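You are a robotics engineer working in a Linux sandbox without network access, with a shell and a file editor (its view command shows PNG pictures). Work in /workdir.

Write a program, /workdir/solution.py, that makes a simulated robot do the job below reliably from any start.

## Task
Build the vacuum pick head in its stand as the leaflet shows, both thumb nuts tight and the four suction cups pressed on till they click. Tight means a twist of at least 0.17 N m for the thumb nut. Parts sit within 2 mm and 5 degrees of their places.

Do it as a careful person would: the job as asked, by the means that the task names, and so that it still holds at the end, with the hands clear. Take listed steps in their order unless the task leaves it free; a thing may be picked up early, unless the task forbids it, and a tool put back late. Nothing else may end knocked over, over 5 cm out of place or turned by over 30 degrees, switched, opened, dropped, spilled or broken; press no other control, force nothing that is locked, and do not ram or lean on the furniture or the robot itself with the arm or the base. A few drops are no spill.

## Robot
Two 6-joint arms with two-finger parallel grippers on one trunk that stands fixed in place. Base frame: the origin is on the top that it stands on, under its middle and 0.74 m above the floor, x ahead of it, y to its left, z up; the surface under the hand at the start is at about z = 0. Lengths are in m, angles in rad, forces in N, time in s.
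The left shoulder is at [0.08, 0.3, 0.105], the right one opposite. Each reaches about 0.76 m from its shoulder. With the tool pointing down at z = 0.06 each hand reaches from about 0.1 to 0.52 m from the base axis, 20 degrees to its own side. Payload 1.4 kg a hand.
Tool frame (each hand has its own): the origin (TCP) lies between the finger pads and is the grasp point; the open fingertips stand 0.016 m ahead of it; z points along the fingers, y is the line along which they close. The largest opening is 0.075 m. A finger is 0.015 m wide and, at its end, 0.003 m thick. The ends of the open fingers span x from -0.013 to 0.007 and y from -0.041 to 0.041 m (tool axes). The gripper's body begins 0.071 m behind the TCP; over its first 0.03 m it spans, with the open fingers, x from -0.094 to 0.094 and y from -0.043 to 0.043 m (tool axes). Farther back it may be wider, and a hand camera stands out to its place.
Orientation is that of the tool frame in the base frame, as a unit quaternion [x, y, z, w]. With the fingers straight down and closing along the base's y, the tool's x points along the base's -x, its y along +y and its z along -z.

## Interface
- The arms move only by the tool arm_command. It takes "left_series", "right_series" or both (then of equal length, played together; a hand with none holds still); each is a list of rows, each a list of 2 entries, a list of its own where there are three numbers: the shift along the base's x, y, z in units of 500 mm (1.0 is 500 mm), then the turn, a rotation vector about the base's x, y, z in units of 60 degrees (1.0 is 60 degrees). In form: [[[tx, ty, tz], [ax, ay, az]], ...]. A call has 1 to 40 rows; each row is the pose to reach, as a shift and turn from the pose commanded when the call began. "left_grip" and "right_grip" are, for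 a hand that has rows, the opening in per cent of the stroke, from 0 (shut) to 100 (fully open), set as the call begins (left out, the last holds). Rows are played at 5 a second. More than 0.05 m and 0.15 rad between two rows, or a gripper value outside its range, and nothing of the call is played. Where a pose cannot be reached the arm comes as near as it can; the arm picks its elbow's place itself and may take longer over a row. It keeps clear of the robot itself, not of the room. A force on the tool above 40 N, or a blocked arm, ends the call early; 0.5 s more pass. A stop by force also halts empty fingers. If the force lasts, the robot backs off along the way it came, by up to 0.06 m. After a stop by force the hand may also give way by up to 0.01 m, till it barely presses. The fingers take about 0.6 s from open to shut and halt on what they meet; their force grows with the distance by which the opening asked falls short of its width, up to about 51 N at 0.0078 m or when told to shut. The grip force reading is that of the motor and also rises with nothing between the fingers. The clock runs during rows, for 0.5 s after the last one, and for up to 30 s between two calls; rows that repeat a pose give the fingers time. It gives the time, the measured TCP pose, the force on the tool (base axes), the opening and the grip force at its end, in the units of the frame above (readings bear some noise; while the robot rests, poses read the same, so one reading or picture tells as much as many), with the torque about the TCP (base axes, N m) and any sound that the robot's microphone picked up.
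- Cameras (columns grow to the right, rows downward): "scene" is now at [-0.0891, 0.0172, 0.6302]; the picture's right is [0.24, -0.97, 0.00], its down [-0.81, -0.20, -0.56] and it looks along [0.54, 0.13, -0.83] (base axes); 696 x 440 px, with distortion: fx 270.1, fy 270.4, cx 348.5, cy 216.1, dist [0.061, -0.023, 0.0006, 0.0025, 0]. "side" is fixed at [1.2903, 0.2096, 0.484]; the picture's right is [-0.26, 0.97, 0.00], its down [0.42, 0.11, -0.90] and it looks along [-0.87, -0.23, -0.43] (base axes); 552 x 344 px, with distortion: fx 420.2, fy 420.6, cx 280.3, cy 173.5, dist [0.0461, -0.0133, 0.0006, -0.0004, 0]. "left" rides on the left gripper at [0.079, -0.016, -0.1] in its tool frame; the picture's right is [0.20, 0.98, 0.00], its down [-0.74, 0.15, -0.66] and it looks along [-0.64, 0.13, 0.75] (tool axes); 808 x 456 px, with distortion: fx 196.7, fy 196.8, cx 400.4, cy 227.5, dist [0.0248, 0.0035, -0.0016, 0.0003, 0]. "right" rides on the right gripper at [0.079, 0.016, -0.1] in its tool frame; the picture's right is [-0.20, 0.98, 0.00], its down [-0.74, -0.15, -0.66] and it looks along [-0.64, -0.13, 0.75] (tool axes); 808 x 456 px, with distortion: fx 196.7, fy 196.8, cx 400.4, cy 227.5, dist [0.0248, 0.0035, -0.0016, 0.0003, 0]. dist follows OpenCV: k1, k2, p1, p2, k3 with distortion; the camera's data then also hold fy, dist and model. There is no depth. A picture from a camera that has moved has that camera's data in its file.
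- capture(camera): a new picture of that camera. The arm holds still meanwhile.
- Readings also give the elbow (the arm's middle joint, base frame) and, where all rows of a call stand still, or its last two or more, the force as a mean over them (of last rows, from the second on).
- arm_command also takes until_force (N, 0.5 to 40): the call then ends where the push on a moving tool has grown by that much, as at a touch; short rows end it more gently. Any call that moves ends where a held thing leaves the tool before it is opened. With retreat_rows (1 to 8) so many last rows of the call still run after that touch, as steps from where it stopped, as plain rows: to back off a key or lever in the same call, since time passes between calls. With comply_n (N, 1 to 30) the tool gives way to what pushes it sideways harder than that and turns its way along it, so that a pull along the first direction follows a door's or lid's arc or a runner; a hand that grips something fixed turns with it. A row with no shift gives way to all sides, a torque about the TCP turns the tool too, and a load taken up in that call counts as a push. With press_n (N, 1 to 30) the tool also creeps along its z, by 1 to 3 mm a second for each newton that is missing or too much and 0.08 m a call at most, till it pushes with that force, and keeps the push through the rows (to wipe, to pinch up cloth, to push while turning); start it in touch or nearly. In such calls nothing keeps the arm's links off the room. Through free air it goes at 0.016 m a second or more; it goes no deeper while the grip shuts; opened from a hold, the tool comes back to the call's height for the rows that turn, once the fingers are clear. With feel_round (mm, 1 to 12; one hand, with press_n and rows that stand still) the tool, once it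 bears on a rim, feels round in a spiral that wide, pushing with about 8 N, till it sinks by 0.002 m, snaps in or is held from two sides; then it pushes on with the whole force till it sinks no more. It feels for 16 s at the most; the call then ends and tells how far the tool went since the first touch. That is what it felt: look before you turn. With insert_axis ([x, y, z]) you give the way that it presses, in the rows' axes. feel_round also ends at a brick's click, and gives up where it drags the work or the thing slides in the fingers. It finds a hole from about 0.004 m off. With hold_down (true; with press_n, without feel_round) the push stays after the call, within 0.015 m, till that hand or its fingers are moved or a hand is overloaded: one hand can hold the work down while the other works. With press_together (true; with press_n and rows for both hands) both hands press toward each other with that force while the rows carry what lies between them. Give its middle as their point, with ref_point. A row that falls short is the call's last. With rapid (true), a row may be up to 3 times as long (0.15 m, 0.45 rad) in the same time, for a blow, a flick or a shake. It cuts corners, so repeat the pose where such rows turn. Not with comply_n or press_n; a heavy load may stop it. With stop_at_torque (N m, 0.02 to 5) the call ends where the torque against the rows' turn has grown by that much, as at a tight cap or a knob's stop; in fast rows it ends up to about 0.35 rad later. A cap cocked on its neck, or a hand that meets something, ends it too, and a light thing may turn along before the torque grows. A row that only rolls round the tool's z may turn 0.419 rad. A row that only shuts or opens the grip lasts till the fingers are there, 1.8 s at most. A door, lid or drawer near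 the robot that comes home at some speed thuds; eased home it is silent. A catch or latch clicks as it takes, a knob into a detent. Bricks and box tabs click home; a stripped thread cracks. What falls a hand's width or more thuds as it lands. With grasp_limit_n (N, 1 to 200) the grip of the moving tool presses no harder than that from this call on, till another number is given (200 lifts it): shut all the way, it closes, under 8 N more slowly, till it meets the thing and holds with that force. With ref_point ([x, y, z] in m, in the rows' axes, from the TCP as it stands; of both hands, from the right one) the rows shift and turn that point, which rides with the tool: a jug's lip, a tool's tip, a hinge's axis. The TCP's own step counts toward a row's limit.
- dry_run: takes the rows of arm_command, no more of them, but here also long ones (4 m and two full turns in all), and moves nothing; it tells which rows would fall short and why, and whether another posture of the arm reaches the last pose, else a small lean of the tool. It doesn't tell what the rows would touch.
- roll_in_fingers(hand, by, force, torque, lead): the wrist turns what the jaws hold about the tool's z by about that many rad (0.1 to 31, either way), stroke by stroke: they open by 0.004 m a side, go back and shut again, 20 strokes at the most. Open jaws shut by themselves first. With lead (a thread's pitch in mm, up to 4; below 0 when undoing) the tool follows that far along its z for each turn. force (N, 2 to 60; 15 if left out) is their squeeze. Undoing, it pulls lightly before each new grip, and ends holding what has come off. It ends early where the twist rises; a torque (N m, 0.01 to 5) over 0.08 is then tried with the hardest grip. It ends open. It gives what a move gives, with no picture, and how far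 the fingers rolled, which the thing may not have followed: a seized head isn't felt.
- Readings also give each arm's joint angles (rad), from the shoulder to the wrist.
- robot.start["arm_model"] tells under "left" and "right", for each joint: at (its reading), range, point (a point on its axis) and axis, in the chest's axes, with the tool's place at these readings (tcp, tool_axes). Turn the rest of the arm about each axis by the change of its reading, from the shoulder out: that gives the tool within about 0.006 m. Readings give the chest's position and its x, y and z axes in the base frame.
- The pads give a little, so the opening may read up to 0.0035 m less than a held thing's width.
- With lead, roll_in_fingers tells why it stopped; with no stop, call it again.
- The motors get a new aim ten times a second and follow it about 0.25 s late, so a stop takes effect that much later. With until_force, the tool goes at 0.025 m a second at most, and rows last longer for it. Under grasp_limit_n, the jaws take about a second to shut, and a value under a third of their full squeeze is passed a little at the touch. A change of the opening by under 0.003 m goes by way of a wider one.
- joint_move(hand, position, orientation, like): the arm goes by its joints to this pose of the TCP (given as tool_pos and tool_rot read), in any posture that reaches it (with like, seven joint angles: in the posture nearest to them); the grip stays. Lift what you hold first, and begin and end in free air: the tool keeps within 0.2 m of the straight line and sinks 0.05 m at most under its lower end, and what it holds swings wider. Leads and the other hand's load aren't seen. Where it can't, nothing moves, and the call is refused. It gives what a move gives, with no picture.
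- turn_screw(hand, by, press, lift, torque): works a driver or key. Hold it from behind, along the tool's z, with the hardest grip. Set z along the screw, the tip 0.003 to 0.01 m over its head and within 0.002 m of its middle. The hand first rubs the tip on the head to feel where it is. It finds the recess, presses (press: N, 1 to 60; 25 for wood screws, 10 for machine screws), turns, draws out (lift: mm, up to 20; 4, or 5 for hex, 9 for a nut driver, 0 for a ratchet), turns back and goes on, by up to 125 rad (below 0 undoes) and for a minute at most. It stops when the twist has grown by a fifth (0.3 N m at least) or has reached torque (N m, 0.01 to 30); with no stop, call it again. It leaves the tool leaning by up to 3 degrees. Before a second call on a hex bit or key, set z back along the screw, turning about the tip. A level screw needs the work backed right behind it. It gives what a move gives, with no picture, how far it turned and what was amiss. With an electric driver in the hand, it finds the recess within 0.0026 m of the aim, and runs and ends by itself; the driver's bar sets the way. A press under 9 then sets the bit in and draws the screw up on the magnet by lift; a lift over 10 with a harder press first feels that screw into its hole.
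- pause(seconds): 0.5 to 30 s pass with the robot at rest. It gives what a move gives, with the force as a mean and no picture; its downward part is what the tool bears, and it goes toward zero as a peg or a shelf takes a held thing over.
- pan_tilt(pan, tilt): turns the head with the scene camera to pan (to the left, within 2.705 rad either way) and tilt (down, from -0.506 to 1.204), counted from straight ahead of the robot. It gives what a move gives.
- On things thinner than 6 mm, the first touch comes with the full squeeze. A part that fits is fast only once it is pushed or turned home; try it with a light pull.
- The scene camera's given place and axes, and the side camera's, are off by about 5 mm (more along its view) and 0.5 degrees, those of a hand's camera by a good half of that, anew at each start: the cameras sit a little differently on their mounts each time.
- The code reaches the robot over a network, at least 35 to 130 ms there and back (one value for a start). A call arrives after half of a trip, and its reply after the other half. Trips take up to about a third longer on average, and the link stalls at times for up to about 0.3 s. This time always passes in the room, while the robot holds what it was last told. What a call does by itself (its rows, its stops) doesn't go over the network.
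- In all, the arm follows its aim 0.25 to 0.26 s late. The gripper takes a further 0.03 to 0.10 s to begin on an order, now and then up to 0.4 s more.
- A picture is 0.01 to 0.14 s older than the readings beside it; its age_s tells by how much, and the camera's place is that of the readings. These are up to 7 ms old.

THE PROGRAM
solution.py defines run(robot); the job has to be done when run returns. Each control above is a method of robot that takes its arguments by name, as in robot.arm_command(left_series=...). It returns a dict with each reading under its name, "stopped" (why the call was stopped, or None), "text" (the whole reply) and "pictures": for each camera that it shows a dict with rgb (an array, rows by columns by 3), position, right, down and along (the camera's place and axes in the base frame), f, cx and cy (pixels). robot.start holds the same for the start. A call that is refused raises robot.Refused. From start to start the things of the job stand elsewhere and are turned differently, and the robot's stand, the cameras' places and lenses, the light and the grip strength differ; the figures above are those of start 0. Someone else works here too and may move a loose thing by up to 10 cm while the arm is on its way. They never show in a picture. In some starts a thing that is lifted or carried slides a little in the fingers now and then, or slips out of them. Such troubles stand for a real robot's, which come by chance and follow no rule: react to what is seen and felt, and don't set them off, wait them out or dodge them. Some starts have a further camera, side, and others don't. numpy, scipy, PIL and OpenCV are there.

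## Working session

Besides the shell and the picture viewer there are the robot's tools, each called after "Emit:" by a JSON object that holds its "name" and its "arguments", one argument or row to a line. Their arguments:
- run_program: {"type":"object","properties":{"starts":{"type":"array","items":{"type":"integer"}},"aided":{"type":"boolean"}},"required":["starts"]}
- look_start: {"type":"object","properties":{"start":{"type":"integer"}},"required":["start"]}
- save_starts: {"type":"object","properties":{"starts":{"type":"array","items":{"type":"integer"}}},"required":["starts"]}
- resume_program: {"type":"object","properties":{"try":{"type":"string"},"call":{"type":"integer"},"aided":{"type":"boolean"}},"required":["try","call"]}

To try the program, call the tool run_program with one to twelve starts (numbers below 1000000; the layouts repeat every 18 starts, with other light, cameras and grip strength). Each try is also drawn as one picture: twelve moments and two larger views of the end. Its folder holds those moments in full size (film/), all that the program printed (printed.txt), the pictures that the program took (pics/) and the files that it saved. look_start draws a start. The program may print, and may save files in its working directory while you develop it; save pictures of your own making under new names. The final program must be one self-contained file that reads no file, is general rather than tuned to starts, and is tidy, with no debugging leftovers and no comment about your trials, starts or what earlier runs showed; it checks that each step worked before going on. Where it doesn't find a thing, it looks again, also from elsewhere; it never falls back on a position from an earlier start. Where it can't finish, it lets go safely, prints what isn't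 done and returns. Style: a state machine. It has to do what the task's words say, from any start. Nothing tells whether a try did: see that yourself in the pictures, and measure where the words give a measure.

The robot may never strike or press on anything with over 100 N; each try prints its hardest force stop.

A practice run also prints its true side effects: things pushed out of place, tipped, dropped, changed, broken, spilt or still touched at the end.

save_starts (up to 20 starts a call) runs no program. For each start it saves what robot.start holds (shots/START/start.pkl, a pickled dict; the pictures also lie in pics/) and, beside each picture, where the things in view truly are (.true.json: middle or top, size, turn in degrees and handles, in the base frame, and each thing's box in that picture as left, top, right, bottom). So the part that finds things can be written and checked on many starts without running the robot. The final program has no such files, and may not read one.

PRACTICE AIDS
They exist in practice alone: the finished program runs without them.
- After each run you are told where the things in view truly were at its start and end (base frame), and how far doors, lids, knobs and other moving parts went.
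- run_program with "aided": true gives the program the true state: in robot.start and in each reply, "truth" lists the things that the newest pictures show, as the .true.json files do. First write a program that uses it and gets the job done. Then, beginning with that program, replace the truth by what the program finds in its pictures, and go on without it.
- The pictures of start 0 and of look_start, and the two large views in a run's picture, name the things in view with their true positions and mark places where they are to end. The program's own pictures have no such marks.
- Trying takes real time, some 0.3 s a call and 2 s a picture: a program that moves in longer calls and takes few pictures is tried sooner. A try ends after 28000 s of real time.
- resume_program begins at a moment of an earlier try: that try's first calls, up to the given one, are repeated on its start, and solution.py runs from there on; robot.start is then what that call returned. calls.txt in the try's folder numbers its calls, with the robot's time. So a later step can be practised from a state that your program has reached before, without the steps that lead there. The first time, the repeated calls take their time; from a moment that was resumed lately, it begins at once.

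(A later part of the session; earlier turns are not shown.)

```bash
cd /workdir/dev; cat p_geom.py p_things.py p_arm.py p_plan.py
```

```text
from itertools import product

import cv2
import numpy as np
from scipy.spatial import ConvexHull
from scipy.spatial.transform import Rotation

MM = 0.001
DEG = np.pi / 180
UP = np.array([0.0, 0.0, 1.0])


# ---------------------------------------------------------------- poses

def rot_x(a):
    c, s = np.cos(a), np.sin(a)
    return np.array([[1, 0, 0], [0, c, -s], [0, s, c]])


def rot_y(a):
    c, s = np.cos(a), np.sin(a)
    return np.array([[c, 0, s], [0, 1, 0], [-s, 0, c]])


def rot_z(a):
    c, s = np.cos(a), np.sin(a)
    return np.array([[c, -s, 0], [s, c, 0], [0, 0, 1]])


def rot_of(vector):
    return cv2.Rodrigues(np.array(vector, float))[0]


def vector_of(R):
    return Rotation.from_matrix(R).as_rotvec()


def pose(R=None, p=(0, 0, 0)):
    T = np.eye(4)
    if R is not None:
        T[:3, :3] = R
    T[:3, 3] = p
    return T


def flat_pose(x, y, yaw, z=0.0):
    return pose(rot_z(yaw), (x, y, z))


def small_pose(twist):
    """Pose of a shift (first three numbers) and a rotation vector (last three)."""
    return pose(rot_of(twist[3:]), twist[:3])


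def inverse(T):
    return pose(T[:3, :3].T, -T[:3, :3].T @ T[:3, 3])


def apply(T, points):
    return np.asarray(points, float) @ T[:3, :3].T + T[:3, 3]


def shifted(T, shift):
    return pose(T[:3, :3], T[:3, 3] + shift)


def difference(A, B):
    """Shift and rotation vector, in the outer frame, that take pose B to pose A."""
    return np.r_[A[:3, 3] - B[:3, 3], vector_of(A[:3, :3] @ B[:3, :3].T)]


def yaw_of(T):
    return np.arctan2(T[1, 0], T[0, 0])


def tilt_of(T):
    return np.arccos(np.clip(T[2, 2], -1, 1))


def wrap(angle, period=2 * np.pi):
    return (angle + period / 2) % period - period / 2


def norm(v):
    return float(np.linalg.norm(v))



# ---------------------------------------------------------------- the things of the job (millimetres)

HOLES = (-48, -16, 16, 48)          # stem places along the bar
STUDS = (-88, 88)
STORED = (-75, -25, 25, 75)         # places along the stem block and the peg board
POCKET_FLOOR, BAR_HEIGHT, STUD_HEIGHT = 45, 22, 26
BAR_REST_HEIGHT, PLATE_REST_HEIGHT, BLOCK_HEIGHT, BOARD_HEIGHT = 34, 14, 20, 10
PLATE_HEIGHT, NUT_HEIGHT, CUP_HEIGHT = 8, 16, 22
THREAD_START, THREAD_LEAD = 7.5, 1.25       # a nut's height over the plate when it is put on; its way in one turn
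SPIGOT, FLANGE, STEM_BODY, STEM_TOP = 14, 3, 35, 45


def stand_shape():
    shape = Shape().box((-135, -44.7, 0), (135, 44.7, 7.5), "top foot")
    for k in (-1, 1):
        inner, outer = k * 70.6, k * 111.5
        lo, hi = sorted((inner, outer))
        shape.box((lo, -26.2, 7.5), (hi, 26.2, POCKET_FLOOR), "side foot")
        shape.box((min(k * 105, outer), -26.2, POCKET_FLOOR), (max(k * 105, outer), 26.2, 54), "")
        shape.line((outer, -26.2, 54), (outer, 26.2, 54)).line((inner, -19, POCKET_FLOOR - 0.5), (inner, 19, POCKET_FLOOR - 0.5))
        for side in (-1, 1):
            shape.box((lo, min(side * 20, side * 26.2), POCKET_FLOOR), (hi, max(side * 20, side * 26.2), 54), "")
            shape.line((inner, side * 26.2, 54), (outer, side * 26.2, 54))
    return shape


def bar_shape():
    shape = Shape().box((-103, -18, 0), (103, 18, 21.6)).turned(0, 0, -26, 0, 16.8, rims="foot")
    for x in HOLES:
        shape.ring(x, 0, 21.6, 6.6)
    for x in STUDS:
        shape.turned(x, 0, 21.6, 46.8, 3.8, rims="top")
    return shape


def plate_shape():
    shape = Shape().box((-103, -15, 0), (103, 15, 7.5))
    for x in HOLES + STUDS:
        shape.ring(x, 0, 7.5, 6.5 if x in HOLES else 4.5)
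    return shape


def rest_shape(length, width, inner, height):
    shape = Shape().box((-length, -width, 0), (length, width, 3), "top foot")
    return shape.box((-length, -width, 3), (-inner, width, height), "top side") \
                .box((inner, -width, 3), (length, width, height), "top side")


def stem_shape():
    shape = Shape(2).turned(0, 0, 0, FLANGE, 9).turned(0, 0, FLANGE, STEM_BODY, 6, rims="top")
    return shape.turned(0, 0, STEM_BODY, 42, 3.6, rims="").ring(0, 0, STEM_TOP, 1.6).turned(0, 0, -SPIGOT, 0, 5, rims="foot")


def cup_shape():
    shape = Shape(2).turned(0, 0, 0, 8, 7.3, rims="foot").turned(0, 0, 10.7, 11.7, 9.9, rims="foot")
    return shape.turned(0, 0, 11.7, 21, 9.3, rims="").turned(0, 0, 21, CUP_HEIGHT, 9.7, rims="top")


def nut_shape():
    shape = Shape(2).turned(0, 0, 6.4, NUT_HEIGHT - 0.7, 11.8, rims="foot").turned(0, 0, 0, 6.4, 7.4, rims="foot")
    return shape.ring(0, 0, NUT_HEIGHT - 0.4, 11.6, ((1, 0), (0, 1)), rounded=True).ring(0, 0, NUT_HEIGHT, 4)


def leaflet_shape():
    """A leaning sheet on an easel; its printed side looks along -y."""
    shape = Shape(8)
    corners = [(-210, -96, 2), (210, -96, 2), (210, 40, 265), (-210, 40, 265)]
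    for a, b in zip(corners, corners[1:] + corners[:1]):
        shape.line(a, b, (0, -0.89, 0.46), (0, -0.89, 0.46))
    for k in range(8):
        shape.box((-212, -96 + 17 * k, 0), (212, 100, 33.5 * (k + 1)), "")
    return shape


def gripper_shape(width):
    """The gripper in the tool's frame, with the outline that its own camera sees of the fingers."""
    shape = Shape(2.5).hull([(x, y, z) for x in (-90, 9) for y in (-62, 62) for z in (-60, -100)])
    shape.hull([(x, y, z) for x in (-80, -8) for y in (-36, 36) for z in (-90, -200)])
    tip = [(7, 0, 16), (-3.1, 0, 16), (7, 2, 15.5), (-3.1, 1.5, 15.5), (-15.9, 0, 1.5), (-15.9, 3, 1.5)]
    knee = [(7.4, 0, -13.4), (7.4, 6.8, -13.4), (-29, 0, -13.4), (-29, 4, -13.4)]
    root = [(7.8, 0, -48.2), (7.8, 21.5, -48.2), (8, 0, -66), (8, 24, -66), (-78, 0, -66), (-78, 24, -66)]
    for side in (-1, 1):
        def spread(points):
            return [(x, side * (y + width / MM / 2), z) for x, y, z in points]
        shape.hull(spread(tip + knee)).hull(spread(knee + root))
        for edge in ([(7, 2, 15), (7.4, 6.8, -13.4), (7.8, 21, -48.2)], [(-3.1, -0.2, 16), (-15.9, -0.3, 1.5), (-50, 1.9, -37)],
                     [(4.7, 0, 16), (5.9, 1.5, 16)]):
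            for a, b in zip(spread(edge), spread(edge[1:])):
                shape.line(a, b, (1, 0, 0), (1, 0, 0))
    return shape


SHAPES = {
    "stand": stand_shape(), "bar": bar_shape(), "plate": plate_shape(), "stem": stem_shape(), "cup": cup_shape(),
    "nut": nut_shape(), "leaflet": leaflet_shape(),
    "bar rest": rest_shape(85, 30, 65, BAR_REST_HEIGHT), "plate rest": rest_shape(75, 25, 65, PLATE_REST_HEIGHT),
    "block": Shape().box((-100, -20, 0), (100, 20, BLOCK_HEIGHT - 0.4)),
    "board": Shape().box((-100, -20, 0), (100, 20, BOARD_HEIGHT - 0.4)),
}

# What lies on each thing at the start: kind, place along it, height.
LOADS = {
    "stand": [], "leaflet": [], "nut": [],
    "bar rest": [("bar", 0, BAR_REST_HEIGHT)],
    "plate rest": [("plate", 0, PLATE_REST_HEIGHT)],
    "block": [("stem", x, BLOCK_HEIGHT) for x in STORED],
    "board": [("cup", x, BOARD_HEIGHT) for x in STORED],
}

SIZES = {"leaflet": 0.35, "stem": 0.045, "cup": 0.025, "nut": 0.02}             # metres from a thing's origin
ROUND = ("stem", "cup", "nut")
PIVOTS = {"bar": 2, "plate": 2, "stem": 2, "cup": 0.6, "nut": 0.4}              # degrees for a millimetre's slip in the fingers
WEIGHTS = {"bar": 4.4, "plate": 1.0, "stem": 0.3, "cup": 0.0, "nut": 0.3}      # newtons


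def place(x, z):
    return pose(p=(x * MM, 0, z * MM))


# ---------------------------------------------------------------- the arms' geometry

SIDE = {"left": -1, "right": 1}
LOW = np.array([-2.583, -1.536, 0.035, -1.536, 0.035, -2.059])
HIGH = np.array([3.019, 2.059, 3.054, 1.536, 3.107, 2.059])
UPPER_ARM, FOREARM, WRIST = 0.264, np.array([0.245, 0, 0.06]), 0.074
TCP_FROM_WRIST = np.array([0.044, 0, 0.1663])
FLANGE_AXES = np.array([[0, 0, 1.0], [0, 1, 0], [-1, 0, 0]])
STROKE = 0.075


def base_of(side):
    return np.array([0.06, -0.3 * SIDE[side], 0.0])


def chain(side, q):
    """Shoulder, elbow, wrist joint, wrist centre and the tool's pose at these joint angles."""
    s = SIDE[side]
    R = rot_z(s * q[0])
    shoulder = base_of(side) + R @ (0.02, 0, 0.105)
    R = R @ rot_y(q[1])
    elbow = shoulder + R[:, 2] * UPPER_ARM
    R = R @ rot_y(q[2] - np.pi / 2)
    wrist = elbow + R @ FOREARM
    R = R @ rot_y(q[3])
    centre = wrist + R[:, 0] * WRIST
    R = R @ rot_z(-s * (q[4] - np.pi / 2)) @ rot_x(s * q[5]) @ FLANGE_AXES
    return shoulder, elbow, wrist, centre, pose(R, centre + R @ TCP_FROM_WRIST)


def forward(side, q):
    return chain(side, q)[-1]


def joints_for(side, T, margin=0.0):
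    """Joint angles that give this tool pose and keep so far from their limits, or None."""
    s = SIDE[side]
    centre = T[:3, 3] - T[:3, :3] @ TCP_FROM_WRIST - base_of(side) - (0, 0, 0.105)
    yaw = np.arctan2(centre[1], centre[0])
    M = rot_z(-yaw) @ T[:3, :3] @ FLANGE_AXES.T
    dip = np.arctan2(-M[2, 0], M[0, 0])
    out, up = np.hypot(centre[0], centre[1]) - 0.02 - WRIST * np.cos(dip), centre[2] + WRIST * np.sin(dip)
    fore = norm(FOREARM)
    cosine = (out ** 2 + up ** 2 - UPPER_ARM ** 2 - fore ** 2) / (2 * UPPER_ARM * fore)
    if abs(cosine) > 0.999:
        return None
    bend = np.arccos(cosine)
    q1 = np.arctan2(out, up) - np.arctan2(fore * np.sin(bend), UPPER_ARM + fore * np.cos(bend))
    q2 = bend + np.arctan2(FOREARM[2], FOREARM[0])
    q = np.array([s * yaw, q1, q2, wrap(dip - q1 - q2 + np.pi / 2), np.pi / 2 - s * np.arcsin(np.clip(M[1, 0], -1, 1)),
                  s * np.arctan2(-M[1, 2], M[1, 1])])
    return q if (q > LOW + margin).all() and (q < HIGH - margin).all() and bend > 3 * margin else None


def jacobian(side, q):
    T = forward(side, q)
    return np.column_stack([difference(forward(side, q + 1e-5 * e), T) * 1e5 for e in np.eye(6)])


def own_torques(side, q):
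    """Roughly what the joints bear of the arm's own weight."""
    *joints, centre, T = chain(side, q)
    out = rot_z(SIDE[side] * q[0])[:, 0]
    masses = [(joints[1], 1.1), (joints[2], 0.95), (centre, 0.4), (apply(T, (-0.04, 0, -0.1)), 0.75)]
    return np.r_[0, [-9.81 * sum(m * (p - joint) @ out for p, m in masses[k:]) for k, joint in enumerate(joints)], 0, 0]


def tool_axes(yaw, pitch):
    """Fingers that close level and lean from straight down by the pitch, in the direction of the yaw."""
    return rot_z(yaw) @ rot_y(-pitch) @ np.diag([-1.0, 1, -1])


def heading_of(tool):
    return np.arctan2(-tool[0, 1], tool[1, 1])


def camera_mount(side):
    s = SIDE[side]
    u, _, vt = np.linalg.svd([[-0.2029 * s, -0.7386, -0.6429], [0.9792, -0.153 * s, -0.1333 * s], [0, -0.6566, 0.7542]])
    return pose(u @ vt, (0.0788, 0.0163 * s, -0.1002))


# Balls (x, y, z, radius in millimetres) that fill a finger, with y from its pad, and the rest of the gripper.
FINGER_BALLS = MM * np.array([
    (5.5, 1, 14.5, 1.5), (-2, 1, 14.5, 1.5), (4.5, 2, 6, 2.5), (-2, 2, 6, 2), (-9, 2, 6, 2), (4, 3, -4, 3), (-7, 3, -4, 3),
    (-18, 3, -4, 3), (3.5, 4, -15, 4.5), (-11, 4, -15, 4.5), (-26, 4, -15, 4.5), (1, 7, -28, 8), (-17, 7, -28, 8),
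    (-35, 5, -27, 7), (-46, 6, -40, 8), (-3, 11, -46, 13), (-26, 10, -46, 13), (-62, 8, -54, 11), (-84, 8, -59, 12)])
BODY_BALLS = MM * np.array(
    [(x, y, -76, 19) for x in (-80, -56, -31, -6) for y in (-30, 0, 30)] + [(-46, 0, z, 36) for z in (-112, -140, -168)]
    + [(-84, 0, -98, 17), (5, 3, -112, 9), (25, 7, -110, 9), (45, 10, -108, 9), (63, 13, -106, 9), (84, 17, -106, 16)])
FINGERTIP_BALLS = 22        # so many of the gripper's balls are those of the fingers' ends


def gripper_balls(side, width):
    fingers = FINGER_BALLS + (0, width / 2, 0, 0)
    return np.vstack([np.hstack([fingers, fingers * (1, -1, 1, 1)]).reshape(-1, 4), BODY_BALLS * (1, SIDE[side], 1, 1)])


def balls_along(a, b, radius, count):
    return np.c_[np.linspace(a, b, count), np.full(count, radius)]


def moved_balls(T, balls):
    return np.c_[apply(T, balls[:, :3]), balls[:, 3]]


def arm_balls(side, q, width):
    """Balls that fill the foot and upper arm, the forearm, and the gripper."""
    shoulder, elbow, wrist, centre, T = chain(side, q)
    foot = balls_along(base_of(side) + 0.02 * UP, base_of(side) + 0.09 * UP, 0.045, 3)
    upper = np.vstack([foot, balls_along(shoulder, elbow, 0.04, 7)])
    fore = np.vstack([balls_along(elbow, wrist, 0.045, 7), balls_along(wrist, centre, 0.038, 3)])
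    return upper, fore, moved_balls(T, gripper_balls(side, width))


MAST_BALLS = np.vstack([balls_along((0, 0, 0), (0, 0, 0.02), 0.05, 2), balls_along((0, 0, 0.03), (-0.16, 0, 0.55), 0.028, 16)])


def gap_between(balls, others):
    distance = np.linalg.norm(balls[:, None, :3] - others[None, :, :3], axis=2)
    return (distance - balls[:, 3:] - others[:, 3]).min()


# ---------------------------------------------------------------- clearances and ways

PARKED = {"left": np.array([-1.75, 0, 1.5, 1.3, np.pi / 2, 0]), "right": np.array([0, -0.7, 2.0, 1.3, np.pi / 2, 0])}
WALL_BEHIND_STAND = 0.515


class Room:
    """What one hand has to keep clear of, with the other arm where it is or else parked."""

    def __init__(self, hand, but=(), parked=False):
        world = hand.world
        self.hand, other = hand, world.other(hand)
        self.solids = world.solids(but)
        self.fixed = np.vstack([MAST_BALLS, *arm_balls(other.side, PARKED[other.side] if parked else other.q, other.width)])
        self.foot, self.offsets = hand.errors(None)
        self.wall = None
        if world.one("leaflet") and world.one("stand"):
            stand = world.one("stand").pose()
            back = stand[:3, 1] * np.sign(stand[:3, 1] @ (world.one("leaflet").pose() - stand)[:3, 3])
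            self.wall = np.r_[back, 1], back @ stand[:3, 3] + WALL_BEHIND_STAND

    def gaps_to_things(self, balls):
        gaps = balls[:, 2] - balls[:, 3]
        if self.wall:
            gaps = np.minimum(gaps, self.wall[1] - balls @ self.wall[0])
        for shape, back, size in self.solids:
            own = moved_balls(back, balls)
            near = np.linalg.norm(own[:, :3], axis=1) - own[:, 3] < size + 0.05
            if near.any():
                gaps[near] = np.minimum(gaps[near], shape.gaps(own[near]) - (0.025 if size > 0.2 else 0))
        return gaps

    def gaps(self, q, width, load=None):
        """At these readings, the clearance of the fingertips and of the rest from the things, and that from the robot itself."""
        upper, fore, gripper = (moved_balls(self.foot, b) for b in arm_balls(self.hand.side, q + self.offsets, width))
        if load is not None:
            gripper = np.vstack([gripper, moved_balls(self.hand.pose_at(q), load)])
        moving = np.vstack([gripper, fore, upper[5:]])
        gaps = self.gaps_to_things(moving)
        own = min(gap_between(gripper, upper), gap_between(moving, self.fixed))
        return np.array([gaps[:FINGERTIP_BALLS].min(), gaps[FINGERTIP_BALLS:].min(), own])

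    def risk(self, q, width):
        """A cost for how narrow things are at these readings, and for postures like those that have failed."""
        tips, rest, own = self.gaps(q, width)
        if min(tips, rest) < 0.0005 or own < 0.012:
            return np.inf
        failed = sum(2 * np.exp(-(norm(q - other) / 0.35) ** 2) for other in self.hand.shunned)
        return 0.002 / (tips + 0.001) + 0.008 / (rest + 0.003) + 4 * np.exp(-own / 0.015) + failed

    def way(self, start, goal, width, load=None):
        """Readings to pass on the way between two postures, or None."""
        ends = np.array([self.gaps(q, width, load) - 0.002 for q in (start, goal)])
        points = np.array([self.hand.pose_at(q)[:3, 3] for q in (start, goal)])
        rng = np.random.default_rng(1)

        def free(a, b, wanted):
            count = int(np.abs((b - a) * (1, 1, 1, 0.5, 0.4, 0.3)).max() / 0.02) + 2
            for q in rng.permutation(np.linspace(a, b, count)):
                away = np.maximum(np.linalg.norm(self.hand.pose_at(q)[:3, 3] - points, axis=1) - 0.01, 0)
                needed = np.minimum(wanted, (ends + np.outer(away, (0.25, 0.25, 0.1))).min(0))
                if (self.gaps(q, width, load) < needed).any():
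                    return False
            return True

        def raised(q, angle):
            return np.clip(q + angle * np.array([0, -1, 0, 0.3, 0, 0]), LOW + 0.05, HIGH - 0.05)

        def lifted(q, height):
            above = self.hand.joints_to(shifted(self.hand.pose_at(q), height * UP), 0.03)
            return raised(q, 2.5 * height) if above is None else above

        routes = [[]] + [[up(start, a * size), up(goal, a * size)] for a in (1, 2, 4) for up, size in ((lifted, 0.03), (raised, 0.13))]
        for _ in range(100):
            middle = raised(start + rng.uniform(0, 1, 6) * (goal - start) + rng.normal(0, 0.25, 6), rng.uniform(0.1, 0.8))
            routes.append([lifted(start, rng.uniform(0, 0.1)), middle, lifted(goal, rng.uniform(0, 0.1))])
        for wanted in ((0.025, 0.025, 0.05), (0.012, 0.012, 0.03)):
            for route in routes:
                stops = [start, *route, goal]
                if all(free(a, b, wanted) for a, b in zip(stops, stops[1:])):
                    return stops[1:]
        return None


def travel(hand, goal, width=None, pace=0.11):
    """Takes the hand, with what it holds, to these readings by a free way."""
    if goal is None:
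        raise Trouble("a pose is out of reach")
    if not hand.aim_known:
        hand.take_command()
    load = None if hand.held is None else moved_balls(hand.held.pose_on_parent(), hand.held.balls())
    stops = Room(hand).way(hand.q, goal, max(hand.width, width or 0), load)
    if stops is None:
        raise Trouble("no free way")
    stops = np.array([hand.q, *stops])
    along = np.r_[0, np.cumsum(np.abs(np.diff(stops, axis=0) * (1.3, 1.3, 1.3, 0.9, 0.9, 0.9)).max(1) + 1e-9)]
    share = np.linspace(0, 1, int(1.25 * along[-1] / pace) + 3)[1:]
    eased = share - 0.15 * np.sin(2 * np.pi * share) * (np.abs(share - 0.5) / 0.5) ** 0.5 / 1.6
    path = np.column_stack([np.interp(eased * along[-1], along, column) for column in stops.T])
    hand.follow(list(path), hold=3, width=width)


def park(hand):
    if np.abs(hand.q - PARKED[hand.side]).max() > 0.2:
        travel(hand, PARKED[hand.side])
```

```bash
cd /workdir/dev; cat p_shape.py p_view.py p_fit.py p_survey.py
```

```text
# ---------------------------------------------------------------- shapes

class Shape:
    """A rigid thing made of boxes and turned bodies; its sizes are given in millimetres."""

    def __init__(self, spacing=3.0):
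        self.spacing = spacing * MM
        self.boxes, self.cylinders, self.cones, self.hulls = [], [], [], []
        self.samples = []           # point, tangent, the normals of the two faces that meet there, and whether it is rounded
        self.table = None

    def line(self, a, b, normal=UP, other=UP):
        a, b = np.array(a, float) * MM, np.array(b, float) * MM
        n = max(1, int(norm(b - a) / self.spacing - 0.27))
        for t in (np.arange(n) + 1) / (n + 1):
            self.samples.append(np.r_[a + t * (b - a), (b - a) / norm(b - a), normal, other, 0])
        return self

    def box(self, lo, hi, edges="top side foot"):
        lo, hi = np.array(lo, float), np.array(hi, float)
        self.boxes.append((lo * MM, hi * MM))
        axes = np.eye(3)
        for k in range(3):
            i, j = (k + 1) % 3, (k + 2) % 3
            for si in (-1, 1):
                for sj in (-1, 1):
                    a = lo.copy()
                    a[i], a[j] = (hi if si > 0 else lo)[i], (hi if sj > 0 else lo)[j]
                    b = a.copy()
                    b[k] = hi[k]
                    if ("side" if k == 2 else "top" if a[2] == hi[2] else "foot") in edges:
                        self.line(a, b, si * axes[i], sj * axes[j])
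        return self

    def hull(self, points):
        """A convex body that only serves to hide other things."""
        self.hulls.append(np.unique(ConvexHull(np.array(points) * MM).equations.round(6), axis=0))
        return self

    def ring(self, x, y, z, r, faces=((0, 1), (0, 1)), rounded=False):
        """A level circle; faces holds the (outward, upward) normals of the surfaces that meet in it.

        A rounded one shows only where it is the thing's silhouette."""
        n = max(12, int(2 * np.pi * r * MM / self.spacing * 1.5 + 0.27))
        for a in 2 * np.pi * (np.arange(n) + 0.5) / n:
            out = np.array([np.cos(a), np.sin(a), 0])
            self.samples.append(np.r_[(np.array([x, y, z]) + r * out) * MM, np.cross(UP, out),
                                      faces[0][0] * out + faces[0][1] * UP, faces[1][0] * out + faces[1][1] * UP, rounded])
        return self

    def turned(self, x, y, z0, z1, r0, r1=None, rims="top foot"):
        r1 = r0 if r1 is None else r1
        self.cylinders.append(np.array([x, y, z0, z1, min(r0, r1)]) * MM)
        n = max(1, int((z1 - z0) * MM / self.spacing * 1.5 - 0.27))
        for t in (np.arange(n) + 1) / (n + 1):
            self.cones.append([x * MM, y * MM, (z0 + t * (z1 - z0)) * MM, (r0 + t * (r1 - r0)) * MM,
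                               (r1 - r0) / (z1 - z0)])
        wall = (z1 - z0, r0 - r1)
        if "top" in rims:
            self.ring(x, y, z1, r1, (wall, (0, 1)))
        if "foot" in rims:
            self.ring(x, y, z0, r0, (wall, (0, -1)))
        return self

    def outline(self, eye):
        """Edge points, their tangents and whether they face an eye at this place (own frame)."""
        if self.table is None:
            self.table = np.array(self.samples).reshape(-1, 13), np.array(self.cones).reshape(-1, 5)
        samples, cones = self.table
        sight = eye - samples[:, :3]
        points, tangents = [samples[:, :3]], [samples[:, 3:6]]
        first, second = (sight * samples[:, 6:9]).sum(1) > 0, (sight * samples[:, 9:12]).sum(1) > 0
        facing = [np.where(samples[:, 12] > 0, first ^ second, first | second)]
        x, y, z, r, slope = cones.T
        cosine = (r + (eye[2] - z) * slope) / np.maximum(np.hypot(eye[0] - x, eye[1] - y), 1e-6)
        for side in (-1, 1):
            a = np.arctan2(eye[1] - y, eye[0] - x) + side * np.arccos(np.clip(cosine, -1, 1))
            points.append(np.c_[x + r * np.cos(a), y + r * np.sin(a), z])
            tangents.append(np.c_[slope * np.cos(a), slope * np.sin(a), np.ones(len(a))])
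            facing.append(np.abs(cosine) < 0.95)
        return np.vstack(points), np.vstack(tangents), np.concatenate(facing)

    def hides(self, eye, points, grow):
        """Which points this shape, grown by so much, hides from the eye (own frame)."""
        d = points - eye
        d = np.where(np.abs(d) < 1e-9, 1e-9, d)
        hidden = np.zeros(len(points), bool)
        for lo, hi in self.boxes:
            a, b = (lo - grow - eye) / d, (hi + grow - eye) / d
            hidden |= np.maximum(np.minimum(a, b).max(1), 0) < np.minimum(np.maximum(a, b).min(1), 1)
        for planes in self.hulls:
            rate = d @ planes[:, :3].T
            at = (grow - planes[:, :3] @ eye - planes[:, 3]) / np.where(np.abs(rate) < 1e-9, 1e-9, rate)
            hidden |= np.where(rate < 0, at, 0).max(1) < np.where(rate < 0, 1, np.minimum(at, 1)).min(1)
        flat = (d[:, :2] ** 2).sum(1)
        for x, y, z0, z1, r in self.cylinders:
            o = eye[:2] - (x, y)
            middle = -(d[:, :2] @ o) / flat
            half = np.sqrt(np.maximum(middle ** 2 - (o @ o - (r + grow) ** 2) / flat, 0))
            a, b = (z0 - grow - eye[2]) / d[:, 2], (z1 + grow - eye[2]) / d[:, 2]
            enter = np.maximum(np.maximum(middle - half, np.minimum(a, b)), 0)
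            hidden |= enter < np.minimum(np.minimum(middle + half, np.maximum(a, b)), 1)
        return hidden

    def gaps(self, balls):
        """How far each ball (own frame) stays from this shape."""
        gaps = np.full(len(balls), np.inf)
        for lo, hi in self.boxes:
            out = np.maximum(lo - balls[:, :3], balls[:, :3] - hi)
            gaps = np.minimum(gaps, np.linalg.norm(np.maximum(out, 0), axis=1) + np.minimum(out.max(1), 0))
        for x, y, z0, z1, r in self.cylinders:
            radial, axial = np.hypot(balls[:, 0] - x, balls[:, 1] - y) - r, np.maximum(z0 - balls[:, 2], balls[:, 2] - z1)
            gaps = np.minimum(gaps, np.hypot(np.maximum(radial, 0), np.maximum(axial, 0)) + np.minimum(np.maximum(radial, axial), 0))
        return gaps - balls[:, 3]

# ---------------------------------------------------------------- pictures

DIRECTIONS = np.array([d / norm(d) for d in np.mgrid[-1:2, -1:2, -1:2].reshape(3, -1).T if d.any()])


class View:
    """One picture with its camera."""

    def __init__(self, picture):
        self.rgb = np.ascontiguousarray(np.asarray(picture["rgb"])[:, :, :3]).astype(np.float32)
        self.height, self.width = self.rgb.shape[:2]
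        self.focal = np.array([picture["f"], picture.get("fy", picture["f"])], float)
        self.centre = np.array([picture["cx"], picture["cy"]], float)
        self.dist = np.array(picture.get("dist", np.zeros(5)), float)
        axes = np.column_stack([picture["right"], picture["down"], picture["along"]])
        u, _, vt = np.linalg.svd(axes)
        self.told = pose(u @ vt, picture["position"])
        self.blind = np.zeros((self.height, self.width), np.uint8)
        soft = cv2.GaussianBlur(self.rgb, (0, 0), 0.6)
        grey = soft.mean(2, keepdims=True)
        self.colours = np.ascontiguousarray((grey + 1.5 * (soft - grey)) / np.sqrt(3), np.float32)
        self.maps = {}

    def project(self, points):
        """Pixels of points in the camera's frame."""
        depth = np.maximum(points[..., 2], 1e-3)
        x, y = np.clip(points[..., 0] / depth, -3, 3), np.clip(points[..., 1] / depth, -3, 3)
        k1, k2, p1, p2, k3 = self.dist
        r2 = x * x + y * y
        rim = np.minimum(r2, 1.2 * ((self.width / 2) ** 2 + (self.height / 2) ** 2) / self.focal[0] ** 2)
        radial = 1 + rim * (k1 + rim * (k2 + rim * k3))
        u = x * radial + 2 * p1 * x * y + p2 * (r2 + 2 * x * x)
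        v = y * radial + p1 * (r2 + 2 * y * y) + 2 * p2 * x * y
        return np.stack([u, v], -1) * self.focal + self.centre

    def rays(self, pixels):
        """Lines of sight in the camera's frame, one metre deep."""
        K = np.array([[self.focal[0], 0, self.centre[0]], [0, self.focal[1], self.centre[1]], [0, 0, 1]])
        flat = cv2.undistortPoints(np.array(pixels, float).reshape(-1, 1, 2), K, self.dist).reshape(-1, 2)
        return np.c_[flat, np.ones(len(flat))]

    def shows(self, points, border=4):
        uv = self.project(points)
        inside = (points[:, 2] > 0.02) & (uv > border).all(1) & (uv < (self.width - border, self.height - border)).all(1)
        at = np.where(inside[:, None], uv, 0).round().astype(int)
        return inside & (self.blind[at[:, 1], at[:, 0]] == 0)

    def hide(self, points, margin):
        """Makes the view blind over the hull of these points (camera frame)."""
        hull = cv2.convexHull(self.project(points).round().astype(np.int32))
        cv2.fillConvexPoly(self.blind, hull, 1)
        if margin:
            cv2.polylines(self.blind, [hull], True, 1, 2 * margin)

    def hide_balls(self, balls):
        """Makes the view blind over these balls (camera frame)."""
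        for ball in balls[balls[:, 2] > balls[:, 3] + 0.02]:
            self.hide(ball[:3] + ball[3] * DIRECTIONS, 0)

    def sample(self, image, pixels):
        pixels = np.asarray(pixels, np.float32)
        return cv2.remap(image, pixels[..., 0], pixels[..., 1], cv2.INTER_LINEAR, borderMode=cv2.BORDER_REPLICATE)

    def edges_across(self, pixels, normals, reach):
        """Offsets and strengths of the four clearest edges along each normal."""
        steps = np.arange(-np.ceil(reach) - 1.5, np.ceil(reach) + 1.6, 0.5)
        line = pixels[:, None] + steps[None, :, None] * normals[:, None]
        along = normals[:, None, ::-1] * (1, -1)
        profile = sum(self.sample(self.colours, line + t * along) for t in (-1, 0, 1)) / 3
        slope = np.linalg.norm(profile[:, 2:] - profile[:, :-2], axis=2)
        slope[:, 1:-1] = (slope[:, :-2] + 2 * slope[:, 1:-1] + slope[:, 2:]) / 4
        left, middle, right = slope[:, :-2], slope[:, 1:-1], slope[:, 2:]
        strength = np.where((middle > left) & (middle >= right), middle, 0)
        offset = steps[2:-2] + 0.25 * (left - right) / np.minimum(left - 2 * middle + right, -1e-6)
        best = np.argsort(-strength, axis=1)[:, :4]
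        return np.take_along_axis(offset, best, 1), np.take_along_axis(strength, best, 1)

    def edge_maps(self, blur):
        """For each of eight directions, how clear an edge with that normal lies near each pixel."""
        if blur not in self.maps:
            gx = cv2.Sobel(self.colours, cv2.CV_32F, 1, 0, scale=1 / 8)
            gy = cv2.Sobel(self.colours, cv2.CV_32F, 0, 1, scale=1 / 8)
            xx, xy, yy = (gx * gx).sum(2), (gx * gy).sum(2), (gy * gy).sum(2)
            size = np.sqrt(xx + yy)
            clear = size ** 2 / (size ** 2 + 30) * size / (cv2.dilate(size, np.ones((5, 5))) + 1e-3)
            angle = np.arctan2(2 * xy, xx - yy)
            layers = [clear * np.maximum(np.cos(angle - k * np.pi / 4), 0) ** 3 for k in range(8)]
            self.maps[blur] = np.stack([cv2.GaussianBlur(m.astype(np.float32), (0, 0), blur) for m in layers])
        return self.maps[blur]


# ---------------------------------------------------------------- fitting shapes to pictures

class Outline:
    """The visible edge points of some shapes in a view, and how they move with the unknowns.

    poses_of(x) gives the pose of every shape in the camera's frame. Only the shapes
    listed in `used` give points; all of them can hide points."""

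    def __init__(self, view, shapes, poses_of, x, used, groups):
        self.view, self.poses_of = view, poses_of
        poses = poses_of(x)
        back = [inverse(T) for T in poses]
        own, ahead, owner = [np.zeros((0, 3))], [np.zeros((0, 3))], [np.zeros(0, int)]
        for k in used:
            points, tangents, facing = shapes[k].outline(back[k][:3, 3])
            keep = facing & view.shows(apply(poses[k], points))
            own.append(points[keep])
            ahead.append(points[keep] + tangents[keep] * shapes[k].spacing)
            owner.append(np.full(keep.sum(), k))
        self.own, self.owner = np.vstack(own), np.concatenate(owner)
        seen = self.in_camera(poses)
        step = view.project(self.in_camera(poses, np.vstack(ahead))) - view.project(seen)
        length = np.linalg.norm(step, axis=1)
        keep = length > 0.15
        group = np.asarray(groups)[self.owner]
        for k, shape in enumerate(shapes):
            grow = np.where(group == groups[k], -0.5 * MM, 1.2 * MM)
            for amount in np.unique(grow):
                some = keep & (grow == amount)
                keep[some] = ~shape.hides(back[k][:3, 3], apply(back[k], seen[some]), amount)
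        self.own, self.owner = self.own[keep], self.owner[keep]
        self.normals = step[keep][:, ::-1] * (1, -1) / length[keep, None]
        self.share = np.minimum(length[keep] / 3, 1)

    def in_camera(self, poses, points=None):
        T = np.asarray(poses)[self.owner]
        return np.einsum("nij,nj->ni", T[:, :3, :3], self.own if points is None else points) + T[:, :3, 3]

    def pixels(self, x):
        return self.view.project(self.in_camera(self.poses_of(x)))

    def slopes(self, x, basis):
        """Pixel shift of each point per unit of each column of the basis."""
        at = self.pixels(x)
        return np.stack([(self.pixels(x + 1e-4 * b) - at) * 1e4 for b in basis.T], -1)


def search_outline(outline, x, basis, rng):
    """Coarse search for the mix of the basis' columns that lays the outline on the picture's edges."""
    view = outline.view
    some = rng.choice(len(outline.own), 260, p=outline.share / outline.share.sum())
    at, slopes = outline.pixels(x)[some], outline.slopes(x, basis)[some]
    layer = (np.arctan2(outline.normals[some, 1], outline.normals[some, 0]) * 8 / np.pi).round().astype(int) % 8
    _, spread, modes = np.linalg.svd(slopes.reshape(-1, slopes.shape[2]) / np.sqrt(len(some)), full_matrices=False)
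    modes, spread = modes[spread > 0.3], spread[spread > 0.3]
    if not len(modes):
        return np.zeros(basis.shape[1])
    slopes = (slopes @ modes.T).astype(np.float32)
    best = np.zeros((1, len(modes)))
    stages = [(5.0, np.inf, 5000), (3.0, 4.0, 2500), (3.0, 2.0, 2000), (1.5, 1.5, 2000), (1.5, 0.7, 1500)]
    if spread[0] < 5:
        stages = [(3.0, np.inf, 1500)] + stages[3:]
    for blur, pixels, count in stages:
        jitter = rng.standard_normal((count, len(modes))) * np.minimum(1.2, pixels / spread)
        tries = np.vstack([best, best[rng.integers(len(best), size=count)] + jitter])
        uv = at + (tries.astype(np.float32) @ slopes.reshape(-1, len(modes)).T).reshape(len(tries), -1, 2) + 0.5
        u, v = np.clip(uv[..., 0], 0, view.width - 1).astype(int), np.clip(uv[..., 1], 0, view.height - 1).astype(int)
        score = view.edge_maps(blur)[layer, v, u].mean(1)
        score = score / max(score.max(), 1e-6) - 0.006 * (tries ** 2).sum(1)
        best = tries[np.argsort(-score)[:40 if blur > 2 else 15]]
    return best[0] @ modes


class Fit:
    """Fits unknowns x, with a prior mean and covariance, so that shapes lie on a view's edges.

    `active` lists the unknowns that the poses depend on; the others follow by their correlation."""

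    def __init__(self, view, shapes, poses_of, mean, cov, used=None, groups=None, active=None, seed=0):
        used = range(len(shapes)) if used is None else used
        groups = [0] * len(shapes) if groups is None else groups
        active = np.arange(len(mean)) if active is None else active
        size, axes = np.linalg.eigh(cov[np.ix_(active, active)])
        full = cov[:, active] @ axes[:, size > 1e-10] / np.sqrt(size[size > 1e-10])
        self.x, self.cov, self.surprise = np.array(mean, float), cov, 0.0
        self.owner, self.share, self.found = np.zeros(0, int), np.zeros(0), np.zeros(0, bool)
        outline = Outline(view, shapes, poses_of, self.x, used, groups)
        if len(outline.own) < 6:
            return
        slopes = outline.slopes(self.x, full)
        _, spread, modes = np.linalg.svd(slopes.reshape(-1, full.shape[1]), full_matrices=False)
        basis = full @ modes[spread > 0.05].T
        if not basis.shape[1]:
            basis = full @ modes[:1].T
        mix = search_outline(outline, self.x, basis, np.random.default_rng(seed))
        information = np.eye(len(mix))
        for reach in (4.0, 2.5, 1.5):
            self.x = mean + basis @ mix
            outline = Outline(view, shapes, poses_of, self.x, used, groups)
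            if len(outline.own) < 6:
                return
            self.pixels = outline.pixels(self.x)
            offsets, strengths = view.edges_across(self.pixels, outline.normals, reach + 0.5)
            clear = strengths ** 2 / (strengths ** 2 + 30) * np.sqrt(strengths / (strengths.max(1, keepdims=True) + 1e-6))
            slopes = np.einsum("nk,nkj->nj", outline.normals, outline.slopes(self.x, basis))
            start, rows = mix.copy(), np.arange(len(offsets))
            for width in reach * np.array([1, 0.85, 0.7, 0.6, 0.6]):
                gaps = offsets - (slopes @ (mix - start))[:, None]
                weights = clear * np.maximum(1 - (gaps / (1.5 * width)) ** 2, 0) ** 2
                pick = weights.argmax(1)
                self.gaps, self.weights = gaps[rows, pick], weights[rows, pick] * outline.share / 0.7 ** 2
                information = np.eye(len(mix)) + (slopes.T * self.weights) @ slopes
                mix = mix + np.linalg.solve(information, slopes.T @ (self.weights * self.gaps) - mix)
        self.x = mean + basis @ mix
        self.cov = cov - basis @ (np.eye(len(mix)) - np.linalg.inv(information)) @ basis.T
        self.surprise = norm(mix)
        self.outline, self.owner, self.share = outline, outline.owner, outline.share
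        self.targets = self.pixels + outline.normals * offsets[rows, pick][:, None]
        self.found = (np.abs(self.gaps) < 1.0) & (strengths[rows, pick] > 3.5)

    def support(self, shapes=None):
        """The share of these shapes' visible outline that lies on edges, and how many points that is."""
        some = np.ones(len(self.owner), bool) if shapes is None else np.isin(self.owner, shapes)
        found = self.share[some & self.found].sum()
        return found / max(self.share[some].sum(), 1e-6), found



# ---------------------------------------------------------------- finding things in the head camera's picture

CELL = 0.004
GRID_X, GRID_Y = np.arange(-0.2, 1.05, CELL), np.arange(-0.7, 0.85, CELL)


def patch(x0, x1, y0, y1):
    return np.mgrid[x0:x1 + 0.1:2.0, y0:y1 + 0.1:2.0].reshape(2, -1).T


def frame(length, width):
    points = patch(-length, length, -width, width)
    return points[(np.abs(points) > (length - 5, width - 5)).any(1)]


def spots(places, length, width):
    return np.vstack([patch(x - length, x + length, -width, width) for x in places])


# The look of each thing: points (mm), their height, the colour expected there and its weight.
LOOKS = {
    "leaflet": [(patch(-200, 200, -88, -78), 27, "pale", 1), (patch(-200, 200, -32, -22), 133, "pale", 1),
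                (patch(-200, 200, 24, 34), 243, "pale", 1), (patch(-200, 200, -125, -108), 0, "pale", -1.5),
                (patch(-200, 200, 50, 60), 290, "pale", -1), (spots((-230, 230), 8, 6) + (0, -60), 70, "pale", -1)],
    "stand": [(spots((-91, 91), 16, 22), 50, "dark", 2), (patch(-30, 30, -20, 20), 8, "dark", -0.5),
              (frame(131, 41), 8, "green", -1), (frame(148, 58), 0, "green", 1)],
    "plate rest": [(frame(100, 13), 21, "orange", 2), (frame(114, 27), 21, "orange", -1)],
    "board": [(spots(STORED, 5, 5), 25, "blue", 2), (frame(97, 17), 10, "pale", 1), (frame(114, 34), 0, "green", 1),
              (spots((-50, 0, 50), 3, 3), 25, "blue", -0.5)],
    "block": [(frame(97, 17), 20, "pale", 2), (frame(118, 38), 10, "green", 1.5), (spots(STORED, 5, 5), 35, "blue", -0.7)],
    "bar rest": [(frame(100, 15), 56, "green", -1), (frame(100, 15), 56, "dark", -0.5), (frame(100, 15), 56, "orange", -0.5),
                 (frame(82, 27), 15, "green", -1), (frame(125, 50), 30, "green", 1.5)],
    "nut": [(frame(9, 9), 12, "brass", 2), (frame(24, 24), 6, "green", 1), (frame(24, 24), 6, "brass", -1)],
}


def colour_maps(view):
    """How much each pixel is (1) or isn't (-1) of each colour; 0 where the view is blind."""
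    red, green, blue = np.log(cv2.GaussianBlur(view.rgb, (0, 0), 0.6) + 8).transpose(2, 0, 1)
    warm, cold = red - green, blue - green
    table = (warm < -0.12) & (cold < 0.03) & (view.blind == 0)
    if table.sum() < 100:
        table = view.blind == 0
    light = (red + green + blue) / 3
    light = light - np.median(light[table])
    off_table = warm - 0.55 * np.median(warm[table])
    levels = {"green": np.minimum(-off_table, 0.12 - cold) / 0.05, "orange": (warm - 0.33) / 0.1,
              "blue": np.minimum(cold - 0.33, -warm + 0.05) / 0.1,
              "brass": np.minimum(np.minimum(warm - cold - 0.3, 0.42 - warm), warm + 0.12) / 0.08,
              "dark": np.minimum(-light - 0.2, 0.3 - cold) / 0.15,
              "pale": np.minimum(np.minimum(light + 0.1, off_table), 0.3 - np.abs(warm - cold)) / 0.08}
    return {name: np.where(view.blind == 0, np.clip(level, -1, 1), 0).astype(np.float32) for name, level in levels.items()}


class Overview:
    """The head camera's picture, laid flat on the table at whatever height is asked for."""

    def __init__(self, view, camera):
        self.view, self.camera, self.pixels = view, camera, {}
        self.colours = colour_maps(view)

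    def flat(self, colour, height):
        if height not in self.pixels:
            x, y = np.meshgrid(GRID_X, GRID_Y, indexing="ij")
            points = apply(inverse(self.camera), np.stack([x, y, np.full(x.shape, height * MM)], -1))
            self.pixels[height] = np.where(points[..., 2:] > 0.05, self.view.project(points), -9).astype(np.float32)
        return cv2.remap(self.colours[colour], self.pixels[height], None, cv2.INTER_LINEAR)

    def candidates(self, kind, count):
        """The places (score, x, y, yaw) that look most like this kind of thing."""
        probes = LOOKS[kind]
        maps = [self.flat(colour, height) for _, height, colour, _ in probes]
        size = int(max(np.linalg.norm(points, axis=1).max() for points, *_ in probes) * MM / CELL) + 2
        yaws = [0.0] if kind == "nut" else np.arange(0, 360 if kind == "leaflet" else 180, 6) * DEG
        best, best_yaw = np.full(maps[0].shape, -9.0), np.zeros(maps[0].shape)
        for yaw in yaws:
            score = 0
            for (points, _, _, weight), image in zip(probes, maps):
                kernel = np.zeros((2 * size + 1,) * 2, np.float32)
                cells = (points @ rot_z(yaw)[:2, :2].T * MM / CELL).round().astype(int) + size
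                np.add.at(kernel, tuple(cells.T), weight / len(cells))
                score = score + cv2.filter2D(image, -1, kernel, borderType=cv2.BORDER_CONSTANT)
            best_yaw[score > best] = yaw
            best = np.maximum(best, score)
        found = []
        for _ in range(count):
            i, j = np.unravel_index(best.argmax(), best.shape)
            found.append((best[i, j] / sum(abs(p[3]) for p in probes), GRID_X[i], GRID_Y[j], best_yaw[i, j]))
            cv2.circle(best, (int(j), int(i)), 6 if kind == "nut" else 15, -9, -1)
        return found

    def refine(self, kind, x, y, yaw):
        """Lays the thing's outline on the picture; gives its place and the share of the outline found."""
        items = [(kind, pose())] + [(load, place(along, z)) for load, along, z in LOADS[kind]]
        back = inverse(self.camera)
        spread = (0.015, 0.015, 0.06) if kind == "leaflet" else (0.006, 0.006, 0.05 * (kind != "nut"))
        fit = Fit(self.view, [SHAPES[k] for k, _ in items], lambda v: [back @ flat_pose(*v) @ T for _, T in items],
                  np.array([x, y, yaw]), np.diag(np.square(spread)))
        return fit.x, fit.support()[0]

    def cover(self, kind, T):
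        """Takes a thing that has been found out of the search for the others."""
        solids = [(kind, T)] + [(load, T @ place(along, z)) for load, along, z in LOADS[kind]]
        for name, at in solids:
            for lo, hi in SHAPES[name].boxes:
                corners = np.array(np.meshgrid(*zip(lo, hi))).reshape(3, -1).T
                self.view.hide(apply(inverse(self.camera) @ at, corners), 0)
        for image in self.colours.values():
            image[self.view.blind > 0] = 0
```

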